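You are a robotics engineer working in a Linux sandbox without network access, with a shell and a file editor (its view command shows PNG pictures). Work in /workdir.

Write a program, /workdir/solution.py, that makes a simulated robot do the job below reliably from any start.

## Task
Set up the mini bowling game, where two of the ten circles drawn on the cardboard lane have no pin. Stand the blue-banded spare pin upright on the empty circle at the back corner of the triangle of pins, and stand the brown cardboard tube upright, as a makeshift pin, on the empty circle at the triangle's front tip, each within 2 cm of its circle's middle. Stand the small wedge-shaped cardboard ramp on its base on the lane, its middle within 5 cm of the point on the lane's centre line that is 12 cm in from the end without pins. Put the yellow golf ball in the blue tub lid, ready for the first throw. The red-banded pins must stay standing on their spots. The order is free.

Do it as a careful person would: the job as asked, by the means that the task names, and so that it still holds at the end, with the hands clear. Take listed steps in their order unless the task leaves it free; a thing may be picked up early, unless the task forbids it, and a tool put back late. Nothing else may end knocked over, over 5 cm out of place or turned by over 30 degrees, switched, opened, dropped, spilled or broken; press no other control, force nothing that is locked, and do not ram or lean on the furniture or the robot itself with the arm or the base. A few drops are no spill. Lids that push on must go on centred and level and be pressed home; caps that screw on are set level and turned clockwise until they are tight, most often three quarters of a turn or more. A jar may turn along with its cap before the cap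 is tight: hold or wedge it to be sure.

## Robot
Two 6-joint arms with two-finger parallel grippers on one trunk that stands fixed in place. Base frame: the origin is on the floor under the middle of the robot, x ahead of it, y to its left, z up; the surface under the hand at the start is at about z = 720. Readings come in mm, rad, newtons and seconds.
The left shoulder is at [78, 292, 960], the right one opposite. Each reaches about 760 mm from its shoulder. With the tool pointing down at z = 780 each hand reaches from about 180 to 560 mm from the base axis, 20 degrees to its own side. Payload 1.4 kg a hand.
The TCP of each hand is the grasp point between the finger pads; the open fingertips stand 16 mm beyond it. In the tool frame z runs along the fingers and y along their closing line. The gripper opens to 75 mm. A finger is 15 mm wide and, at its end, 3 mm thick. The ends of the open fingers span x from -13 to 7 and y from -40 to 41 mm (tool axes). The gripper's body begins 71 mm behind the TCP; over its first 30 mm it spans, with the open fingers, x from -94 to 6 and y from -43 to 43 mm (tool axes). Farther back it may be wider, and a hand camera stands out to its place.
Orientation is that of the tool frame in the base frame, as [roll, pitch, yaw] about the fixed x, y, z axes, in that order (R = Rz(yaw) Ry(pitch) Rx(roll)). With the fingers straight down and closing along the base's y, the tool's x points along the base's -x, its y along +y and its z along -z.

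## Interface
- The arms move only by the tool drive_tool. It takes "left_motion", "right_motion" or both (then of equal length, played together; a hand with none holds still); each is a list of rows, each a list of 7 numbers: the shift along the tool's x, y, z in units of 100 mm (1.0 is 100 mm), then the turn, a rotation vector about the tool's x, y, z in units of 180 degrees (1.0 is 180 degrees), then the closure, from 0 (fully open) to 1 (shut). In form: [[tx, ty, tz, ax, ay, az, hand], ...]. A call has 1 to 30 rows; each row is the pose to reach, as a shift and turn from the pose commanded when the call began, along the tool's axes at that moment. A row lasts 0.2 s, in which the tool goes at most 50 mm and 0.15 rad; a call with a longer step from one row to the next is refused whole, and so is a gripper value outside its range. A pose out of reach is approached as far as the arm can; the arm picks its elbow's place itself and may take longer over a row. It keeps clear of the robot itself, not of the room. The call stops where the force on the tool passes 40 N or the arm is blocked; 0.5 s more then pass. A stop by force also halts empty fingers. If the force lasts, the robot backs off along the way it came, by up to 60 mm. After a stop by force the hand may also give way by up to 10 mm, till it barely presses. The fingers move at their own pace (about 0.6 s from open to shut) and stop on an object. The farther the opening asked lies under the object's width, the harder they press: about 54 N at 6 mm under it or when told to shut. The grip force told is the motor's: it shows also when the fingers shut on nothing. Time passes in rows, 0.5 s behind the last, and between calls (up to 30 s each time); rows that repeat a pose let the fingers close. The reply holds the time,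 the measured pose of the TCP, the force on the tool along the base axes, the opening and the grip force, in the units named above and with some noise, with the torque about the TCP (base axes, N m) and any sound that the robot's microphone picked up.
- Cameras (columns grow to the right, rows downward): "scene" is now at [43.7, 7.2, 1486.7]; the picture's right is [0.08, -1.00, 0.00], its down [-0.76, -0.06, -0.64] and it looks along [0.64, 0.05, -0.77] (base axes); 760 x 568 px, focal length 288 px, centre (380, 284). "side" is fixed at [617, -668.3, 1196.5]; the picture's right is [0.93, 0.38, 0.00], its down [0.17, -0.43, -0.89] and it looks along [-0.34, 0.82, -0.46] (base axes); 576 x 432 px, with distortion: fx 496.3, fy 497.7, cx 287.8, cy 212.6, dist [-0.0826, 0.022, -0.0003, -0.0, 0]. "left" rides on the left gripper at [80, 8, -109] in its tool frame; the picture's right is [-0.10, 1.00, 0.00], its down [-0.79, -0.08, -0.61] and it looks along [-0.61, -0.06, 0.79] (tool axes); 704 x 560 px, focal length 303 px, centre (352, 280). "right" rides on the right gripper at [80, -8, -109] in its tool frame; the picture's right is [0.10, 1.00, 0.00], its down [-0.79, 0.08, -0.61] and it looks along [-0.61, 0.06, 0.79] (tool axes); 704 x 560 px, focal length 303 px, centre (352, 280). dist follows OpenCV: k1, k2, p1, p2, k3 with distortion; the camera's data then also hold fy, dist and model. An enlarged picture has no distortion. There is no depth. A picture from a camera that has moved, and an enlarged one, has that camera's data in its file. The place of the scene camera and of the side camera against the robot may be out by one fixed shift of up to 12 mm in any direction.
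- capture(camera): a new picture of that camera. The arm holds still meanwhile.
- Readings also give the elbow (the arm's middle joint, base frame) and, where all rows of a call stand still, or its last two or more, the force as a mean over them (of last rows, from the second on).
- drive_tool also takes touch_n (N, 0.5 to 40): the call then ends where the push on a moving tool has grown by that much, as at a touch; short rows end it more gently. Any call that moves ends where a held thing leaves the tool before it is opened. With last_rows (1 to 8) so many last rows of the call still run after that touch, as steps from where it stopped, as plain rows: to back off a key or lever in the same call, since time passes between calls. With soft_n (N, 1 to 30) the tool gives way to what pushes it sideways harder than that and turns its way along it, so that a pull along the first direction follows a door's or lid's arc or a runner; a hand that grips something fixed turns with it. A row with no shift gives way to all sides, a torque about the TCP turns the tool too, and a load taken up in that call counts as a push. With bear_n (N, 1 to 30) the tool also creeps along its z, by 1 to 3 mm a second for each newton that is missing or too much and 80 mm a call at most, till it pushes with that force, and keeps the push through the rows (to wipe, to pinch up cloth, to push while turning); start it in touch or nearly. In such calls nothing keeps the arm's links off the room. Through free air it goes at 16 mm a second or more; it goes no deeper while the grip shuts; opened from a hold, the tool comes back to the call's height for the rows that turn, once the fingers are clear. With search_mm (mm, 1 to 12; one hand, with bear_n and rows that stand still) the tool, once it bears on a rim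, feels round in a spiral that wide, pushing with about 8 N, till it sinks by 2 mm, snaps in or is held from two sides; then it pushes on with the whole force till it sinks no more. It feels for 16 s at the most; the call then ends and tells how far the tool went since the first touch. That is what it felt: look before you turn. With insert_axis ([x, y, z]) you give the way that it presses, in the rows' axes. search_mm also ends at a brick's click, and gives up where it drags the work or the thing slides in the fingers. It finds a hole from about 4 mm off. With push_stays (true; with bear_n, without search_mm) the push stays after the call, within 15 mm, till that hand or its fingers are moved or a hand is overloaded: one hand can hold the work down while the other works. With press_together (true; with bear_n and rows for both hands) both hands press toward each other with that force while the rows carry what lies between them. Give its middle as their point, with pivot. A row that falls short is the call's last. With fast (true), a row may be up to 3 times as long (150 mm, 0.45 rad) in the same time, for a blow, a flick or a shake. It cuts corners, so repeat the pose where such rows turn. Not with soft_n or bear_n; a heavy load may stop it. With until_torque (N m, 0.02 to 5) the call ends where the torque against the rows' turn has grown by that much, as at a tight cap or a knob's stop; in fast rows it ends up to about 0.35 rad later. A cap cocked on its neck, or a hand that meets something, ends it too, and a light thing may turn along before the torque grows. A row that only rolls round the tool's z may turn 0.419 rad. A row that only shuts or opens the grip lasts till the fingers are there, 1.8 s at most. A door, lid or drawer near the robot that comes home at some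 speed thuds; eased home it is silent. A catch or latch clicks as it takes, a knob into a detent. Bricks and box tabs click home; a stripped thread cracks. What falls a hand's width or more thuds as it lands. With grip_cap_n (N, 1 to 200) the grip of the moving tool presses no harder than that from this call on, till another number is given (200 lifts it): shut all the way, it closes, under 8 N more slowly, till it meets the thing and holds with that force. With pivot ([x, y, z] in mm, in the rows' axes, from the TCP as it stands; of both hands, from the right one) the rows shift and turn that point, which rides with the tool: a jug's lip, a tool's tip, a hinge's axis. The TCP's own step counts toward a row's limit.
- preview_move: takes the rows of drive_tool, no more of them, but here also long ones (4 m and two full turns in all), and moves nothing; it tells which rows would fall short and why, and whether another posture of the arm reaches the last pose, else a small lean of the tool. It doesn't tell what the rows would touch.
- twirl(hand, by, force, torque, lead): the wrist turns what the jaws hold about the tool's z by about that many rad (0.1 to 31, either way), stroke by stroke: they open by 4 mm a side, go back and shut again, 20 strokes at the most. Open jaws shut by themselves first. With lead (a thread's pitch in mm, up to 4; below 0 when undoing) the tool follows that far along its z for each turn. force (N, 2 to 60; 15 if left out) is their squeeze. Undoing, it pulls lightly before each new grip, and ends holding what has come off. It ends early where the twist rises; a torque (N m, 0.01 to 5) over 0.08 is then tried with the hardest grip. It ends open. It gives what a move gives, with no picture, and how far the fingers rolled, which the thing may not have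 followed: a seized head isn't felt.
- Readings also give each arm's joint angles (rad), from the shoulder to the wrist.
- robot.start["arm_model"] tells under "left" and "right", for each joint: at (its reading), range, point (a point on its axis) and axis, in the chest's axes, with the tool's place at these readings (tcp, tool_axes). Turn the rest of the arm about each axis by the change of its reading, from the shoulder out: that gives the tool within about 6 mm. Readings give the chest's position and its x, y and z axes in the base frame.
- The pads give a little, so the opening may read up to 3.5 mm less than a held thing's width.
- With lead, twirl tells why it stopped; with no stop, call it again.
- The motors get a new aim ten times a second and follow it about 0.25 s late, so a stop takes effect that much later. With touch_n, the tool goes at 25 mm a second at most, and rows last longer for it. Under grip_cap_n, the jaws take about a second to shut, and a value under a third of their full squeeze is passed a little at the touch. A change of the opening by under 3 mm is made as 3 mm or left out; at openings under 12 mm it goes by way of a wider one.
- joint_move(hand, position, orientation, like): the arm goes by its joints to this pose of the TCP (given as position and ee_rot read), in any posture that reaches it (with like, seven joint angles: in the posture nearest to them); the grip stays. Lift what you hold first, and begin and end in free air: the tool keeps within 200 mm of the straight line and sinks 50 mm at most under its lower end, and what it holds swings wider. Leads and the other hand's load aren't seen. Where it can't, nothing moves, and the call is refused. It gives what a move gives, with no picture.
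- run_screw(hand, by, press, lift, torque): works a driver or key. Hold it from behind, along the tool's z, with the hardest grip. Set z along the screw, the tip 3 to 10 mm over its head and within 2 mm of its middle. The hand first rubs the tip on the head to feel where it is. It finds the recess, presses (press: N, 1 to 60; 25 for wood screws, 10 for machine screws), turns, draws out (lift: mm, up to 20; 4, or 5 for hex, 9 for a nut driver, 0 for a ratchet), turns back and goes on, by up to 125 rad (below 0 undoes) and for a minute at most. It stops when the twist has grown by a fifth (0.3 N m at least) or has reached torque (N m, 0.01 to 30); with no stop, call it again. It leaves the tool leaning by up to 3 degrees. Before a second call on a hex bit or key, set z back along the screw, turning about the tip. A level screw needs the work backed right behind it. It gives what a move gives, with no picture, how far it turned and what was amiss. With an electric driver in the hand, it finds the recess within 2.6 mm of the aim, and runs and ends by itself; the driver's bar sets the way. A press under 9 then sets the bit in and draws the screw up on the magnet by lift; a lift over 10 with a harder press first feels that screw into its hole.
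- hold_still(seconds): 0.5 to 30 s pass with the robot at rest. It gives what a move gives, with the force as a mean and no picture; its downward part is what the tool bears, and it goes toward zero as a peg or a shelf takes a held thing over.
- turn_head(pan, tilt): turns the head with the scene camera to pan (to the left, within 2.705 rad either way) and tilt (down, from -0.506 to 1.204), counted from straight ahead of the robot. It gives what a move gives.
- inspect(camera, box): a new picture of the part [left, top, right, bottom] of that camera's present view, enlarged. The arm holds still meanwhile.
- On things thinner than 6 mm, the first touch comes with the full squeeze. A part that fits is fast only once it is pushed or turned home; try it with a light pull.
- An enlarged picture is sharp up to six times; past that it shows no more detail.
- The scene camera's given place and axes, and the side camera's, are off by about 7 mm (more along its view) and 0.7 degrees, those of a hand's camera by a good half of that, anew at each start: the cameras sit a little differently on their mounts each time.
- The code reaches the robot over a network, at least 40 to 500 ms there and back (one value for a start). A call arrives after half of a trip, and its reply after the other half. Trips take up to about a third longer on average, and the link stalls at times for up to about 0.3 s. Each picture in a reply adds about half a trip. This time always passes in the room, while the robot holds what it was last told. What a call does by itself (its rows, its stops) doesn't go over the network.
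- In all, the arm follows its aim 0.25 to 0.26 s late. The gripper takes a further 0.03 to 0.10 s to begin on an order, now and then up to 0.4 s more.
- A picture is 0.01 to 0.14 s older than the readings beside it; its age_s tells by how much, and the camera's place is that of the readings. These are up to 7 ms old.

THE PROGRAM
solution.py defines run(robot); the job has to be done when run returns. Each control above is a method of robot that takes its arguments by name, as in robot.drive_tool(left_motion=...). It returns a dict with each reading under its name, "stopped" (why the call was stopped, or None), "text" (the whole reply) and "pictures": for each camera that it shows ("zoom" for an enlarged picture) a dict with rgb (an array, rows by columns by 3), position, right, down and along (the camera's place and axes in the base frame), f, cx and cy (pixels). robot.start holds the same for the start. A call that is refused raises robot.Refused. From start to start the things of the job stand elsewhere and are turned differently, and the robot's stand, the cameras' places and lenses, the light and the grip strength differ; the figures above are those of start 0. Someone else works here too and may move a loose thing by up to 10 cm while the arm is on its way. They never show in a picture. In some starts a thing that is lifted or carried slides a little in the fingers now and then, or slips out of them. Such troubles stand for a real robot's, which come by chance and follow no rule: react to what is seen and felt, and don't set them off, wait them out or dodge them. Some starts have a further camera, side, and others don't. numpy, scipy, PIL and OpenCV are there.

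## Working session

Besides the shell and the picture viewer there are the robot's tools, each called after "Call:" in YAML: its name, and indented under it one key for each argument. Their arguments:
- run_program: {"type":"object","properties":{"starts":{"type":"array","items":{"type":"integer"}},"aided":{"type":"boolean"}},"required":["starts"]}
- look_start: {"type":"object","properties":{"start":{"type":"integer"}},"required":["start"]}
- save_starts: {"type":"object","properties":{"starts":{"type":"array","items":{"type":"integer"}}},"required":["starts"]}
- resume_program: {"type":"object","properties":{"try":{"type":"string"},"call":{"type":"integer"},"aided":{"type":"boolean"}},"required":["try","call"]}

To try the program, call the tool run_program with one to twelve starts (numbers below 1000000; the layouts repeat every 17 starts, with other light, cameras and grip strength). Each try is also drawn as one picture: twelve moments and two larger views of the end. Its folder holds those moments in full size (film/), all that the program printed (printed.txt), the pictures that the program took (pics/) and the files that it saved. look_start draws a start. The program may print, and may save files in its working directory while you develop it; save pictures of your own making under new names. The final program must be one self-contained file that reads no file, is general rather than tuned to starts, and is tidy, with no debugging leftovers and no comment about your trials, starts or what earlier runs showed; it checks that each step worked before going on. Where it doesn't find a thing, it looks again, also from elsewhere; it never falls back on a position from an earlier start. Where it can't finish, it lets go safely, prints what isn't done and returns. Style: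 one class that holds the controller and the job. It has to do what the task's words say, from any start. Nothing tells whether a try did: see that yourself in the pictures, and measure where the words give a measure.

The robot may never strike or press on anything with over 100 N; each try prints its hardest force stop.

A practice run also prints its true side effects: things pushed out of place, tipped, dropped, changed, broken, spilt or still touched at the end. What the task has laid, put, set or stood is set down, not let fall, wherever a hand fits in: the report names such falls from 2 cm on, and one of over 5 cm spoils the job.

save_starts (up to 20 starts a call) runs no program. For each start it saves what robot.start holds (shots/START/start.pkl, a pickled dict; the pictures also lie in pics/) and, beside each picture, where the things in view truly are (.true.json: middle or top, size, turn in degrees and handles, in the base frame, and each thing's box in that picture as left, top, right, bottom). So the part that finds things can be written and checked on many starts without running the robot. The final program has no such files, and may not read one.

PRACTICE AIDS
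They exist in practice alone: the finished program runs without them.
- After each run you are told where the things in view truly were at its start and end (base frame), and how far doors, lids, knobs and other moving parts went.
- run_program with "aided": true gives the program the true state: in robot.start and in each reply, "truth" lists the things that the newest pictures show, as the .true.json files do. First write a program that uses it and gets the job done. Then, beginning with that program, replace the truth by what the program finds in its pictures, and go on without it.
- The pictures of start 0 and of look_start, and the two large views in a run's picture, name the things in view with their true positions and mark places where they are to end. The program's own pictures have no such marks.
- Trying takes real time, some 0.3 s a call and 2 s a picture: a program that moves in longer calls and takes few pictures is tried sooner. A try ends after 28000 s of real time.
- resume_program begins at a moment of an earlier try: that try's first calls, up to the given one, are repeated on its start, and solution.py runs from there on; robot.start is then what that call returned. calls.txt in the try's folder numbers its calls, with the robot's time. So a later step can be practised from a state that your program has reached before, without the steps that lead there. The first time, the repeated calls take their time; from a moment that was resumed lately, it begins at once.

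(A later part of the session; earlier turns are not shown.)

```bash
cd /workdir && ls && cat build.sh && wc -l src/*.py dev/*.py && cat src/a_geometry.py
```

```text
__pycache__
build.sh
dev
pics
runs
shots
solution.py
src
start0
#!/bin/bash
cd /workdir
cat src/a_geometry.py src/b_vision.py src/c_arm.py src/d_plan.py src/e_job.py > solution.py
[ "$1" = final ] || cat dev/tail.py >> solution.py
python -m py_compile solution.py && wc -l solution.py
   343 src/a_geometry.py
   329 src/b_vision.py
   168 src/c_arm.py
   172 src/d_plan.py
   451 src/e_job.py
    15 dev/beam.py
    24 dev/bp.py
    27 dev/col.py
    34 dev/common.py
   139 dev/eng.py
    55 dev/explore.py
    30 dev/f1.py
    37 dev/f2.py
    30 dev/f3.py
    13 dev/fr.py
    12 dev/grid.py
    47 dev/kin.py
     9 dev/mont.py
    33 dev/reach.py
     9 dev/rep.py
    14 dev/summ.py
    13 dev/t1.py
    19 dev/t2.py
    33 dev/t3.py
    16 dev/t4.py
    12 dev/t5.py
    12 dev/t6.py
    72 dev/tail.py
    36 dev/tips.py
    22 dev/tips2.py
  2226 total
"""Sets up the mini bowling game: spare pin, cardboard tube, ramp and golf ball.

The things are known by their shapes.  Their outlines are fitted to the head camera's pictures to
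map the table, and to the hand cameras' pictures to learn where the fingers truly are and how a
thing sits in them.  Lengths are in mm; a pose is a 4 x 4 matrix; a twist is a shift and a rotation
vector.  The map's frame is the base frame as the head camera sees it.
"""
from functools import lru_cache
from itertools import product
from types import SimpleNamespace as Record

import cv2
import numpy as np
from numpy.linalg import inv, norm
from scipy.linalg import block_diag
from scipy.spatial import cKDTree

TABLE = 720.0
X, Y, Z = np.eye(3)
CARD, YELLOW, BLUE, RED, WHITE = range(5)
DIRECTIONS = 8


# ---------------------------------------------------------------- poses

def unit(v):
    return v / np.maximum(norm(v, axis=-1, keepdims=True), 1e-9)


def rotation(vector):
    return cv2.Rodrigues(np.asarray(vector, float))[0]


def rotation_vector(matrix):
    axis = (matrix - matrix.T)[[2, 0, 1], [1, 2, 0]] / 2
    angle = np.arctan2(norm(axis), (np.trace(matrix) - 1) / 2)
    return unit(axis) * angle if angle < 3 else cv2.Rodrigues(matrix)[0].ravel()


def nearest_rotation(matrix):
    left, _, right = np.linalg.svd(matrix)
    return left @ right


def turn(axis, degrees):
    return rotation(axis * np.radians(degrees))


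def pose(place=(0, 0, 0), axes=np.eye(3)):
    matrix = np.eye(4)
    matrix[:3, :3], matrix[:3, 3] = axes, place
    return matrix


def hand_pose(place, heading, tilt, roll=0):
    """Fingers down, then swung by `tilt` degrees toward `heading` and by `roll` to its left."""
    return pose(place, turn(Z, heading) @ turn(X, roll) @ turn(Y, 180 - tilt))


def placed(frame, points):
    return np.asarray(points, float) @ frame[:3, :3].T + frame[:3, 3]


def placed_each(frames, points):
    return points @ frames[:, :3, :3].transpose(0, 2, 1) + frames[:, None, :3, 3]


def shifted(frame, shift):
    return pose(frame[:3, 3] + shift, frame[:3, :3])


def motion(twist, pivot):
    """The rigid motion that turns about `pivot` and then shifts."""
    axes = rotation(twist[3:])
    return pose(pivot + twist[:3] - axes @ pivot, axes)


def twisted(frame, twist):
    return motion(twist, frame[:3, 3]) @ frame


def twist_between(start, end):
    return np.r_[end[:3, 3] - start[:3, 3], rotation_vector(end[:3, :3] @ start[:3, :3].T)]


def bearing(vector):
    return np.degrees(np.arctan2(vector[1], vector[0]))


def lean(frame):
    """Degrees between a pose's z axis and the vertical."""
    return np.degrees(np.arccos(np.clip(frame[2, 2], -1, 1)))


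def spread(millimetres, degrees, axes=np.eye(3)):
    """Covariance of a twist, from its deviations along and about the given axes."""
    deviation = np.r_[np.ones(3) * millimetres, np.radians(np.ones(3) * degrees)]
    root = block_diag(axes, axes) * np.maximum(deviation, 1e-4)
    return root @ root.T


# ---------------------------------------------------------------- shapes
# A shape has edges (rows: point, step along the edge, direction of the darker side or zeros),
# a skin (rows: point, colour), and flat faces or a profile of revolution that hide other things.
# A round shape also has a side (points with their normals), from which its silhouette follows.

def line(start, end, step=3.0, darker=(0, 0, 0)):
    start, end = np.array(start, float), np.array(end, float)
    count = max(1, round(norm(end - start) / step))
    stride = np.tile((end - start) / count, (count, 1))
    return np.c_[start + stride * (np.arange(count)[:, None] + 0.5), stride, 0 * stride + darker]


def ring(radius, centre, darker=0, step=2.5):
    count = max(6, round(2 * np.pi * radius / step))
    angle = np.arange(count) * 2 * np.pi / count
    out = np.c_[np.cos(angle), np.sin(angle), 0 * angle]
    along = np.cross(Z, out) * 2 * np.pi * radius / count
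    return np.c_[out * radius + centre, along, np.tile(Z * darker, (count, 1))]


def face_points(face, step):
    """Points all over a flat convex polygon."""
    points = []
    for second, third in zip(face[1:-1], face[2:]):
        if norm(np.cross(second - face[0], third - face[0])) > 0:
            count = int(max(norm(second - face[0]), norm(third - face[0])) / step) + 2
            for share in np.linspace(0, 1, count):
                ends = face[0] + share * (np.array([second, third]) - face[0])
                points.append(np.linspace(*ends, int(norm(ends[1] - ends[0]) / step) + 2))
    return thinned(np.vstack(points), step)


def thinned(points, step):
    cells = np.round(points[:, :3] / (0.8 * step)).astype(int)
    return points[np.sort(np.unique(cells, axis=0, return_index=True)[1])]


def slabs(parts, marks=()):
    """A cardboard shape from convex polygons, each drawn out along a vector."""
    faces, edges = [], list(marks)
    for corners, depth in parts:
        front = np.array(corners, float)
        back = front + depth
        faces += [front, back]
        for i in range(len(front)):
            faces.append(np.array([front[i - 1], front[i], back[i], back[i - 1]]))
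            edges += [line(front[i - 1], front[i]), line(back[i - 1], back[i])]
    skin = np.vstack([face_points(face, 4) for face in faces])
    return Record(faces=faces, profile=None, side=None, edges=np.vstack(edges), colour=CARD,
                  skin=np.c_[skin, np.full(len(skin), CARD)])


def lathe(profile, rims, colour, bands=(), band_colour=None, floor=None):
    """A shape of revolution from (radius, height) pairs; with a floor it is an open dish."""
    profile = np.array(profile, float)

    def circle(height, **options):
        return ring(np.interp(height, *profile.T[::-1]), Z * height, **options)

    corners = np.insert(profile, 1, 0, axis=1)
    meridian = np.vstack([line(a, b, 2) for a, b in zip(corners, corners[1:])])
    meridian = np.stack([meridian[:, :3], unit(np.cross(Y, meridian[:, 3:6]))], axis=1)
    side = np.vstack([meridian @ turn(Z, angle) for angle in range(0, 360, 5)])
    edges = [ring(radius, Z * height) for radius, height in rims] + [np.zeros((0, 9))]
    heights = np.linspace(0, profile[-1, 1], int(profile[-1, 1] / 4) + 2)
    skin = [(circle(z, step=4), colour) for z in heights
            if not any(low - 3 < z < high + 3 for low, high in bands)]
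    for low, high in bands:
        edges += [circle(low, darker=1), circle(high, darker=-1)]
        skin.append((circle((low + high) / 2, step=1), band_colour))
    if floor is not None:
        skin += [(ring(r, Z * floor, step=5), colour) for r in np.arange(3, profile[0, 0], 5)]
    return Record(faces=[], profile=profile if floor is None else None, side=side,
                  edges=np.vstack(edges), colour=colour,
                  skin=np.vstack([np.c_[rows[:, :3], np.full(len(rows), c)] for rows, c in skin]))


def pin_shape(band_colour):
    profile = [(12.6, 0), (14.6, 6), (15.2, 20), (15.2, 43), (13.4, 52), (10.8, 59), (7.8, 67),
               (9.6, 73.5), (9.1, 85)]
    return lathe(profile, [(12.6, 0), (9.1, 85)], WHITE, [(33.5, 36.3), (38.6, 41.4)], band_colour)


def ball_shape(colour, pale_rim=0.0):
    angle = np.linspace(0.02, np.pi - 0.02, 35)
    profile = (BALL_RADIUS - pale_rim) * np.c_[np.sin(angle), -np.cos(angle)] + (0, BALL_RADIUS)
    return lathe(profile, [], colour)


def lane_shape():
    """Its x axis points toward the pins."""
    def wall(y):
        return [(-245, y, 0), (245, y, 0), (245, y, 60), (27, y, 60), (-245, y, 27)]

    back = [(245, -105, 0), (245, 105, 0), (245, 105, 105), (245, -105, 105)]
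    floor = [(-245, -102, 0), (242, -102, 0), (242, 102, 0), (-245, 102, 0)]
    marks = [line((-18, -99, LANE_FLOOR), (-18, 99, LANE_FLOOR))]
    marks += [ring(10.8, SPOTS[i]) for i in (FRONT_SPOT, *CORNER_SPOTS)]
    return slabs([(wall(-105), 3 * Y), (wall(105), -3 * Y), (back, -3 * X),
                  (floor, LANE_FLOOR * Z)], marks)


def ramp_shape():
    """Its x axis points toward the low end."""
    def cheek(y):
        return [(-105, y, 0), (105, y, 0), (105, y, 12), (-105, y, 100.5)]

    wedge = [(-102.5, -25.5, 0), (105, -25.5, 0), (105, -25.5, 3), (-102.5, -25.5, 86)]
    return slabs([(cheek(-28.5), 3 * Y), (cheek(28.5), -3 * Y), (wedge, 51 * Y)])


BALL_RADIUS = 21.3
LANE_FLOOR = 3.0
LID_FLOOR = 3.0
SPOTS = np.array([(60 + 39 * row, 45 * (column - row / 2), LANE_FLOOR)
                  for row in range(4) for column in range(row + 1)])
FRONT_SPOT, CORNER_SPOTS = 0, (6, 9)
RAMP_SPOT = np.array([-245 + 120, 0, LANE_FLOOR])
SHAPES = {
    "lane": lane_shape(),
    "red pin": pin_shape(RED),
    "pin": pin_shape(BLUE),
    "tube": lathe([(21.3, 0), (21.3, 99.6)], [(21.3, 0), (21.3, 99.6), (20, 99.6)], CARD),
    "ramp": ramp_shape(),
    "ball": ball_shape(YELLOW, pale_rim=0.6),
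    "white ball": ball_shape(WHITE),
    "lid": lathe([(52.3, 0), (54.5, 17)], [(52.3, 0), (54.5, 17)], BLUE, floor=LID_FLOOR),
}

# A finger in the tool frame, as sections: z, x of its back edge, thickness.
FINGER_FRONT = 6.5
FINGER = np.array([(14.8, -2, 2.6), (13, -6, 2.9), (7, -11.5, 3.8), (0, -17.7, 5.1),
                   (-10, -23, 7), (-20, -29, 10.8), (-33, -39, 16), (-50, -62, 23),
                   (-58, -94, 24), (-71, -94, 24)])
# The robot's own front beam, which overhangs the table's near edge: ranges of x, y and z.
BEAM = (60, 170), (-430, 430), (790, 854)


def finger_outline(opening):
    """The edges of both fingers that the hand camera sees against the table."""
    edges = []
    for side in (-1, 1):
        outer = [(FINGER_FRONT, side * (opening / 2 + t), z) for z, _, t in FINGER[:8]]
        inner = [(x, side * opening / 2, z) for z, x, _ in FINGER[:7]]
        for corners, darker in ((outer, -side * Y), (inner, side * Y)):
            edges += [line(a, b, 1, darker) for a, b in zip(corners, corners[1:])]
        edges.append(line(outer[0], (FINGER_FRONT, *inner[0][1:]), 1, -Z))
    return Record(faces=[], profile=None, side=None, edges=np.vstack(edges), colour=None,
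                  skin=np.zeros((0, 4)))


def rectangle(x, y, z):
    return np.array([(x[0], y[0], z), (x[1], y[0], z), (x[1], y[1], z), (x[0], y[1], z)], float)


def gripper_blocks(opening):
    """Fingers and gripper body as pairs of rectangles, each pair bounding a convex block."""
    blocks = [(rectangle((-94, 7), (-50, 50), -60), rectangle((-94, 7), (-50, 50), -101))]
    for side in (-1, 1):
        sections = [rectangle((x, FINGER_FRONT), side * (opening / 2 + np.array([0, t])), z)
                    for z, x, t in FINGER]
        blocks += zip(sections, sections[1:])
    return blocks


@lru_cache(maxsize=None)
def hand_points(opening):
    """Points on the gripper, the wrist and the hand camera, in the tool frame."""
    points = [line(*pair, 5)[:, :3] for a, b in gripper_blocks(opening)
              for section in np.linspace(a, b, int(norm(a[0] - b[0]) / 6) + 2)
              for pair in zip(section, np.roll(section, 1, axis=0))]
    points += [ring(33, (-44, 0, z), step=10)[:, :3] for z in range(-200, -100, 10)]
    points += [ring(22, (86, 0, z), step=6)[:, :3] for z in (-132, -124, -116, -108, -100)]
    points.append(line((-10, 0, -117), (86, 0, -117), 6)[:, :3])
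    return thinned(np.vstack(points), 4)


def body(kind, frame):
    return Record(kind=kind, shape=SHAPES[kind], pose=frame)


def skin_of(thing):
    return placed(thing.pose, thing.shape.skin[:, :3])


def centre_of(thing):
    return skin_of(thing).mean(0)


def outline(shape, eye):
    """A shape's edges, with its silhouette as seen from `eye` (in the shape's frame)."""
    if shape.side is None:
        return shape.edges
    points, normals = shape.side.transpose(1, 0, 2)
    rays = unit(points - eye)
    rows = np.c_[rays * norm(eye), points, 2 * np.cross(normals, rays), 0 * points]
    return np.vstack([shape.edges, thinned(rows[np.abs((rays * normals).sum(1)) < 0.06], 2.5)[:, 3:]])


def hidden_by(shape, eye, points):
    """Which points the shape hides from `eye` (all in the shape's frame)."""
    distance, rays = norm(points - eye, axis=1), unit(points - eye)
    hidden = np.zeros(len(points), bool)
    for face in shape.faces:
        normal = unit(np.cross(face[1] - face[0], face[2] - face[1]))
        reach = (face[0] - eye) @ normal / (rays @ normal + 1e-12)
        near = np.flatnonzero((reach > 0) & (reach < distance - 0.7) & ~hidden)
        inward = unit(np.cross(normal, np.roll(face, -1, axis=0) - face))
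        hits = eye + rays[near] * reach[near, None]
        hidden[near] = (hits @ inward.T - (face * inward).sum(1) > -0.02).all(1)
    if shape.profile is not None:
        radii, heights = shape.profile.T
        middle = Z * heights[-1] / 2 - eye
        closest = rays @ middle
        chord = radii.max() ** 2 + heights[-1] ** 2 / 4 - middle @ middle + closest ** 2
        near = np.flatnonzero(chord > 0)
        enter = closest[near] - np.sqrt(chord[near])
        leave = np.minimum(2 * closest[near] - enter, distance[near] - 1)
        hits = eye + rays[near, None] * np.linspace(enter, leave, 32).T[..., None]
        bound = np.interp(hits[..., 2], heights, radii - 0.5, left=0, right=0)
        hidden[near] = (leave > enter) & (norm(hits[..., :2], axis=2) < bound).any(1)
    return hidden


def resting_poses(kind):
    """The ways in which a thing can rest on a level top at the origin, the usual one first."""
    if kind in ("lane", "ramp"):
        step = 5 if kind == "lane" else 7.5
        return [[pose(axes=turn(Z, yaw)) for yaw in np.arange(0, 360, step)]]
    ways = [[pose()]]
    if kind in ("pin", "tube"):
        radius, height = SHAPES[kind].profile.max(0)
        lying = pose((-height / 2, 0, radius), turn(Y, 90))
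        ways.append([pose(axes=turn(Z, yaw)) @ lying
                     for yaw in range(0, 360 if kind == "pin" else 180, 12)])
    return ways


def table_places(step):
    return np.array(list(product(range(150, 860, step), range(-450, 520, step), [TABLE])))
```

```bash
cd /workdir && cat src/b_vision.py
```

```text
# ---------------------------------------------------------------- vision

def camera_pose(picture):
    axes = np.c_[picture["right"], picture["down"], picture["along"]]
    return pose(picture["position"], nearest_rotation(axes))


def stitched(tiles):
    """Enlarged pictures from one camera, blended into one picture."""
    focal = min(tile["f"] for tile in tiles)
    corners = np.array([[(np.array(corner) - (tile["cx"], tile["cy"])) * focal / tile["f"]
                         for corner in ((0, 0), tile["rgb"].shape[1::-1])] for tile in tiles])
    origin = corners[:, 0].min(0)
    size = tuple((corners[:, 1].max(0) - origin).astype(int))
    total = 0
    for tile, corner in zip(tiles, corners[:, 0]):
        weight = np.outer(*[np.bartlett(n + 2)[1:-1] for n in tile["rgb"].shape[:2]])
        layers = np.dstack([tile["rgb"] * weight[..., None], weight]).astype(np.float32)
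        scale = focal / tile["f"]
        total += cv2.warpAffine(layers, np.c_[scale * np.eye(2), corner - origin + (scale - 1) / 2], size)
    return {**tiles[0], "rgb": total[..., :3] / np.maximum(total[..., 3:], 1e-9),
            "f": focal, "cx": -origin[0], "cy": -origin[1]}


def make_view(picture, frame):
    """A picture as brightness and two white-balanced colour channels, with its camera."""
    rgb = np.log(cv2.GaussianBlur(np.asarray(picture["rgb"], np.float32), (0, 0), 0.8) + 12)
    red, green, blue = rgb.transpose(2, 0, 1)
    image = np.dstack([rgb.mean(2), red - blue, green - (red + blue) / 2])
    lit = image[::3, ::3][image[::3, ::3, 0] > np.median(image[..., 0]) - 0.3][:, 1:]
    grey = np.zeros(2)
    for radius in (0.3, 0.15):
        near = lit[norm(lit - grey, axis=1) < radius]
        grey = np.median(near, axis=0) if len(near) else grey
    image[..., 1:] -= grey
    _, warmth, greenness = image.transpose(2, 0, 1)
    cool_stripe = cv2.morphologyEx(warmth.copy(), cv2.MORPH_BLACKHAT, np.ones((11, 11))) > 0.09
    colours = [(warmth > 0.14) & (greenness < 0.25), (warmth > 0.4) & (greenness > 0.25),
               (warmth < -0.08) | cool_stripe & (warmth < 0.12), warmth > 0.1,
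               np.abs(warmth - 0.08) < 0.25]
    image[..., 1:] *= 1.5
    grain = np.median(norm(image[2::4, ::4] - image[:-2:4, ::4], axis=2)) / 2
    return Record(image=image, colours=np.array(colours), grain=max(0.008, 2 * grain), gaps=None,
                  pose=frame, focal=picture["f"], centre=np.array([picture["cx"], picture["cy"]]),
                  free=np.ones(image.shape[:2], bool))


def project(view, points):
    """Pixels and depths of points."""
    local = (points - view.pose[:3, 3]) @ view.pose[:3, :3]
    depth = np.maximum(local[..., 2], 1e-3)
    return view.centre + view.focal * local[..., :2] / depth[..., None], depth


def lookup(view, points):
    """Rows and columns of points in the picture, and whether they can be seen there."""
    pixels, depth = project(view, points)
    inner = np.clip(pixels, 3, np.array(view.free.shape[::-1]) - 4)
    columns, rows = np.moveaxis(inner.astype(int), -1, 0)
    return rows, columns, (inner == pixels).all(-1) & (depth > 20) & view.free[rows, columns]


def mask_blocks(view, frame, blocks):
    """Leaves out the part of the picture that these convex blocks cover."""
    covered = np.zeros(view.free.shape, np.uint8)
    for block in blocks:
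        pixels = project(view, placed(frame, np.vstack(block)))[0]
        cv2.fillConvexPoly(covered, cv2.convexHull(np.clip(pixels, -5e3, 5e3).astype(np.int32)), 1)
    view.free &= cv2.dilate(covered, np.ones((9, 9), np.uint8)) == 0


def in_sight(view, points, things):
    seen = np.flatnonzero(lookup(view, points)[2])
    for thing in things:
        back = inv(thing.pose)
        eye = placed(back, view.pose[:3, 3])
        seen = seen[~hidden_by(thing.shape, eye, placed(back, points[seen]))]
    return seen


def visible_edges(view, things, others=()):
    """For each thing, the rows of its outline that neither the things nor the others hide."""
    rows = [outline(t.shape, placed(inv(t.pose), view.pose[:3, 3])) for t in things]
    points = np.vstack([placed(t.pose, r[:, :3]) for t, r in zip(things, rows)])
    seen = np.zeros(len(points), bool)
    seen[in_sight(view, points, [*things, *others])] = True
    return [r[s] for r, s in zip(rows, np.split(seen, np.cumsum([len(r) for r in rows])))]


def trace(view, things, edges):
    """Where the edges lie in the picture, and how they move there when their points move."""
    rows = np.vstack([(e.reshape(-1, 3, 3) @ t.pose[:3, :3].T + [t.pose[:3, 3], 0 * Z, 0 * Z])
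                      for t, e in zip(things, edges)])
    points = rows[:, 0]
    pixels, depth = project(view, points)
    along, darker = (project(view, points + rows[:, i])[0] - pixels for i in (1, 2))
    normal = unit(along[:, ::-1] * (-1, 1))
    outward = (normal * (pixels - view.centre)).sum(1) / view.focal
    return Record(points=points, pixels=pixels, normal=normal, scale=view.focal / depth,
                  pull=np.c_[normal, -outward] * (view.focal / depth)[:, None] @ view.pose[:3, :3].T,
                  darker=np.sign((darker * normal).sum(1)),
                  length=np.minimum(norm(along, axis=1), 4),
                  owner=np.repeat(np.arange(len(things)), [len(e) for e in edges]))


def nearest_edges(view, traced, reach):
    """Offsets (pixels) to the likeliest edge across each traced point, and its strength (0 to 1)."""
    span = int(min(2.5 * reach.max(), 45)) + 3
    offsets = np.arange(-span, span + 1)
    across = traced.pixels[:, None] - 0.5 + traced.normal[:, None] * offsets[:, None]
    along = traced.normal[:, None, ::-1] * (1, -1)
    profile = sum(cv2.remap(view.image, (across + along * side).astype(np.float32), None,
                            cv2.INTER_LINEAR, borderMode=cv2.BORDER_REPLICATE)
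                  for side in (-1.5, 0, 1.5)) / 3
    change = (profile[:, 2:] - profile[:, :-2]) / 2
    slope = norm(change, axis=2) * (change[..., 0] * traced.darker[:, None] <= 0)
    before, at, after, offsets = slope[:, :-2], slope[:, 1:-1], slope[:, 2:], offsets[2:-2]
    strength = np.clip((at - view.grain) / 0.04, 0, 1) * (at > before) * (at >= after)
    merit = strength * np.exp(-0.5 * (offsets / reach[:, None]) ** 2)
    best = np.arange(len(at)), merit.argmax(1)
    bend = np.minimum(before[best] - 2 * at[best] + after[best], -1e-6)
    fine = np.clip((before[best] - after[best]) / bend / 2, -0.5, 0.5)
    return offsets[best[1]] + fine, strength[best]


def fit(view, things, movers, others=(), start=np.zeros(6)):
    """Moves the camera or the things until the outlines lie on the picture's edges.

    Each mover is (members that move as one, pivot, covariance of their twist); a member is a thing
    or the view.  The first mover sets out from the twist `start`; its covariance is returned.
    """
    prior = block_diag(*[mover[2] for mover in movers])
    information = total_information = inv(prior)
    total = np.r_[start, np.zeros(len(prior) - 6)]
    for member in movers[0][0]:
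        member.pose = motion(start, movers[0][1]) @ member.pose
    for stage, slack in enumerate((1, 0.8, 0.6, 0.4, 0.3, 0.2, 0.1, 0, 0)):
        if stage in (0, 4):
            edges = visible_edges(view, things, others)
        traced = trace(view, things, edges)
        if not len(traced.points):
            break
        jacobian = []
        for (members, pivot, _), twist in zip(movers, total.reshape(-1, 6)):
            moved = np.array([any(t is m for m in members) for t in things])[traced.owner]
            sign = moved - 1.0 * any(m is view for m in members)
            lever = traced.points - pivot - twist[:3]
            jacobian.append(sign[:, None] * np.c_[traced.pull, np.cross(lever, traced.pull)])
        jacobian = np.hstack(jacobian)
        doubt = np.sqrt(((jacobian @ prior) * jacobian).sum(1))
        reach = np.hypot(1.2 + 0.25 * traced.scale, slack * np.minimum(doubt, 10))
        offset, strength = nearest_edges(view, traced, reach)
        step = np.zeros(len(prior))
        for _ in range(4):
            miss = (offset - jacobian @ step) / (0.7 * reach)
            weight = strength * traced.length / (12 * reach ** 2 * (1 + miss ** 2) ** 2)
            total_information = information + jacobian.T @ (jacobian * weight[:, None])
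            step = np.linalg.solve(total_information,
                                   jacobian.T @ (weight * offset) - information @ total)
        for (members, pivot, _), twist, change in zip(movers, total.reshape(-1, 6),
                                                      step.reshape(-1, 6)):
            for member in members:
                member.pose = motion(change, pivot + twist[:3]) @ member.pose
        total += step
    return inv(total_information)[:6, :6]


def agreement(view, things, others=()):
    """For each thing: the share of its outline that the picture bears out, and its length (px)."""
    traced = trace(view, things, visible_edges(view, things, others))
    if not len(traced.points):
        return np.zeros(len(things)), np.zeros(len(things))
    reach = 1.2 + 0.6 * traced.scale
    offset, strength = nearest_edges(view, traced, reach)
    borne_out = np.minimum(3 * strength, 1) * (np.abs(offset) < reach)
    length = np.bincount(traced.owner, traced.length, len(things))
    share = np.bincount(traced.owner, traced.length * borne_out, len(things)) / (length + 1e-6)
    for i, thing in enumerate(things):
        rest = [t for t in (*things, *others) if t is not thing]
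        share[i] *= colour_matches(view, thing, rest).get(thing.shape.colour, 1)
    return share, length


def visible_skin(view, thing, others=(), count=40):
    """Some visible points of each of a thing's colours, by colour."""
    patches = {}
    for colour in np.unique(thing.shape.skin[:, 3]).astype(int):
        points = sample(skin_of(thing)[thing.shape.skin[:, 3] == colour], 4 * count)
        points = points[in_sight(view, points, [thing, *others])][:count]
        if len(points) > 4:
            patches[colour] = points
    return patches


def colour_matches(view, thing, others):
    """How well (0 to 1) each of a thing's visible colours is found where it should be."""
    return {colour: min(view.colours[(colour, *lookup(view, points)[:2])].mean() / 0.6, 1)
            for colour, points in visible_skin(view, thing, others).items()}


def sample(rows, count):
    return rows[np.random.default_rng(0).permutation(len(rows))[:count]]


def gap_maps(view):
    """Distances (px) to the nearest pixel of each colour, then to an edge of each direction."""
    if view.gaps is None:
        right, down = (cv2.Sobel(view.image, cv2.CV_32F, *order) / 8 for order in ((1, 0), (0, 1)))
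        tensor = ((right + 1j * down) ** 2).sum(2)
        slope = np.sqrt(np.abs(tensor)).astype(np.float32)
        crest = (slope > 2 * view.grain) & (slope > 0.7 * cv2.dilate(slope, np.ones((3, 3))))
        facing = [np.cos(np.angle(tensor) - 2 * np.pi * k / DIRECTIONS) > 0.75
                  for k in range(DIRECTIONS)]
        view.gaps = np.array([cv2.distanceTransform((~layer).astype(np.uint8), cv2.DIST_L2, 3)
                              for layer in [*view.colours, *(crest & f for f in facing)]])
    return view.gaps


def closeness(view, points, layers, motions, tolerance):
    """For each motion, how near the moved points come to what their layers of gap_maps() mark."""
    if not len(points):
        return np.ones(len(motions))
    rows, columns, seen = lookup(view, placed_each(motions, points))
    near = np.exp(-0.5 * (np.minimum(gap_maps(view)[layers, rows, columns], 99) / tolerance) ** 2)
    return np.where(seen, near, 0.35).mean(1)


def rough_match(view, things, motions, tolerance, others=()):
    """For each motion of the things, a coarse measure of how they would fit the picture."""
    traced = trace(view, things, visible_edges(view, things, others))
    chosen = sample(np.arange(len(traced.points)), 120 * min(len(things), 3))
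    angle = np.arctan2(*traced.normal[chosen].T[::-1])
    layers = len(view.colours) + np.round(angle / np.pi * DIRECTIONS).astype(int) % DIRECTIONS
    skin = np.vstack([np.zeros((0, 4))] + [np.insert(points, 3, colour, axis=1) for thing in things
                      for colour, points in visible_skin(view, thing, others, 15).items()])
    return (closeness(view, traced.points[chosen], layers, motions, tolerance)
            * closeness(view, skin[:, :3], skin[:, 3].astype(int), motions, tolerance))


def leaders(scores, keys, count):
    """Indices of the best scores whose keys lie more than 1 apart."""
    scores, chosen = np.array(scores, float), []
    while len(chosen) < count and len(scores) and scores.max() > 0:
        chosen.append(scores.argmax())
        scores[norm(keys - keys[chosen[-1]], axis=1) <= 1] = 0
    return chosen


def lock(view, things, movers, others=(), enough=0.82):
    """As fit(), but it also tries the first mover's likeliest twists and keeps the best result.

    Returns the share of all the outlines that the picture bears out, and the covariance.
    """
    def starts():
        yield np.zeros(6)
        restore(before)
        group, pivot, doubt = movers[0]
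        twists = np.random.default_rng(0).multivariate_normal(np.zeros(6), 2 * doubt, 4000)
        motions = np.array([motion(twist, pivot) for twist in twists])
        if any(member is view for member in group):
            motions = inv(motions)
        scores = rough_match(view, things, motions, 5, others)
        yield from twists[leaders(scores, twists / np.sqrt(np.diag(doubt)) / 1.5, 5)]

    def restore(poses):
        for member, frame in zip(members, poses):
            member.pose = frame

    members = [member for mover in movers for member in mover[0]]
    before = [member.pose for member in members]
    best = -1, None, before
    for start in starts():
        restore(before)
        covariance = fit(view, things, movers, others, start)
        shares, lengths = agreement(view, things, others)
        share = shares @ lengths / max(lengths.sum(), 50)
        if share > best[0]:
            best = share, covariance, [member.pose for member in members]
        if share > enough:
            break
    restore(best[2])
    return best[:2]


def search(view, kind, poses, places, others=()):
    """The best (agreement, thing) over resting poses at places, clear of the other things."""
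    places = places[lookup(view, places + 20 * Z)[2]]
    if not len(places):
        return 0, None
    shifts = np.tile(np.eye(4), (len(places), 1, 1))
    shifts[:, :3, 3] = places
    tolerance = (9 if kind == "lane" else 5) * view.focal / np.median(project(view, places)[1])
    tiles = np.floor(places[:, :2] / 200) @ (1, 100)
    centre = places[norm(places - places.mean(0), axis=1).argmin()]
    frames, scores = [], []
    for rest in poses:
        coloured = np.ones(len(places), bool)
        for colour, points in visible_skin(view, body(kind, shifted(rest, centre)), count=24).items():
            coloured[coloured] = closeness(view, points - centre, colour, shifts[coloured],
                                           tolerance) > (0.85 if kind == "lane" else 0.7)
        for tile in np.unique(tiles[coloured]):
            group = shifts[coloured & (tiles == tile)]
            middle = group[len(group) // 2]
            score = rough_match(view, [body(kind, middle @ rest)], group @ inv(middle), tolerance)
            for i in np.argsort(-score)[:5]:
                frames.append(group[i] @ rest)
                scores.append(score[i])
    best = 0, None
    if frames:
        keys = np.array([placed(frame, [60 * X, 60 * Z]).ravel() for frame in frames]) / 25
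        for i in leaders(scores, keys, 8):
            trial = body(kind, frames[i])
            if not any(overlap(trial, other) for other in others):
                sway = spread((6, 6, 3 if kind != "lane" else 12), (0, 0, 4))
                fit(view, [trial], [([trial], centre_of(trial), sway)], others)
                (share,), (length,) = agreement(view, [trial], others)
                share *= min(1.5 * min(colour_matches(view, trial, others).values(), default=0), 1)
                if length > 60 and share > best[0]:
                    best = share, trial
    return best


def overlap(thing, other):
    """Whether two things stand on much the same place."""
    if {thing.kind, other.kind} & {"lane", "lid"}:
        return False
    return norm((centre_of(thing) - centre_of(other))[:2]) < 22
```

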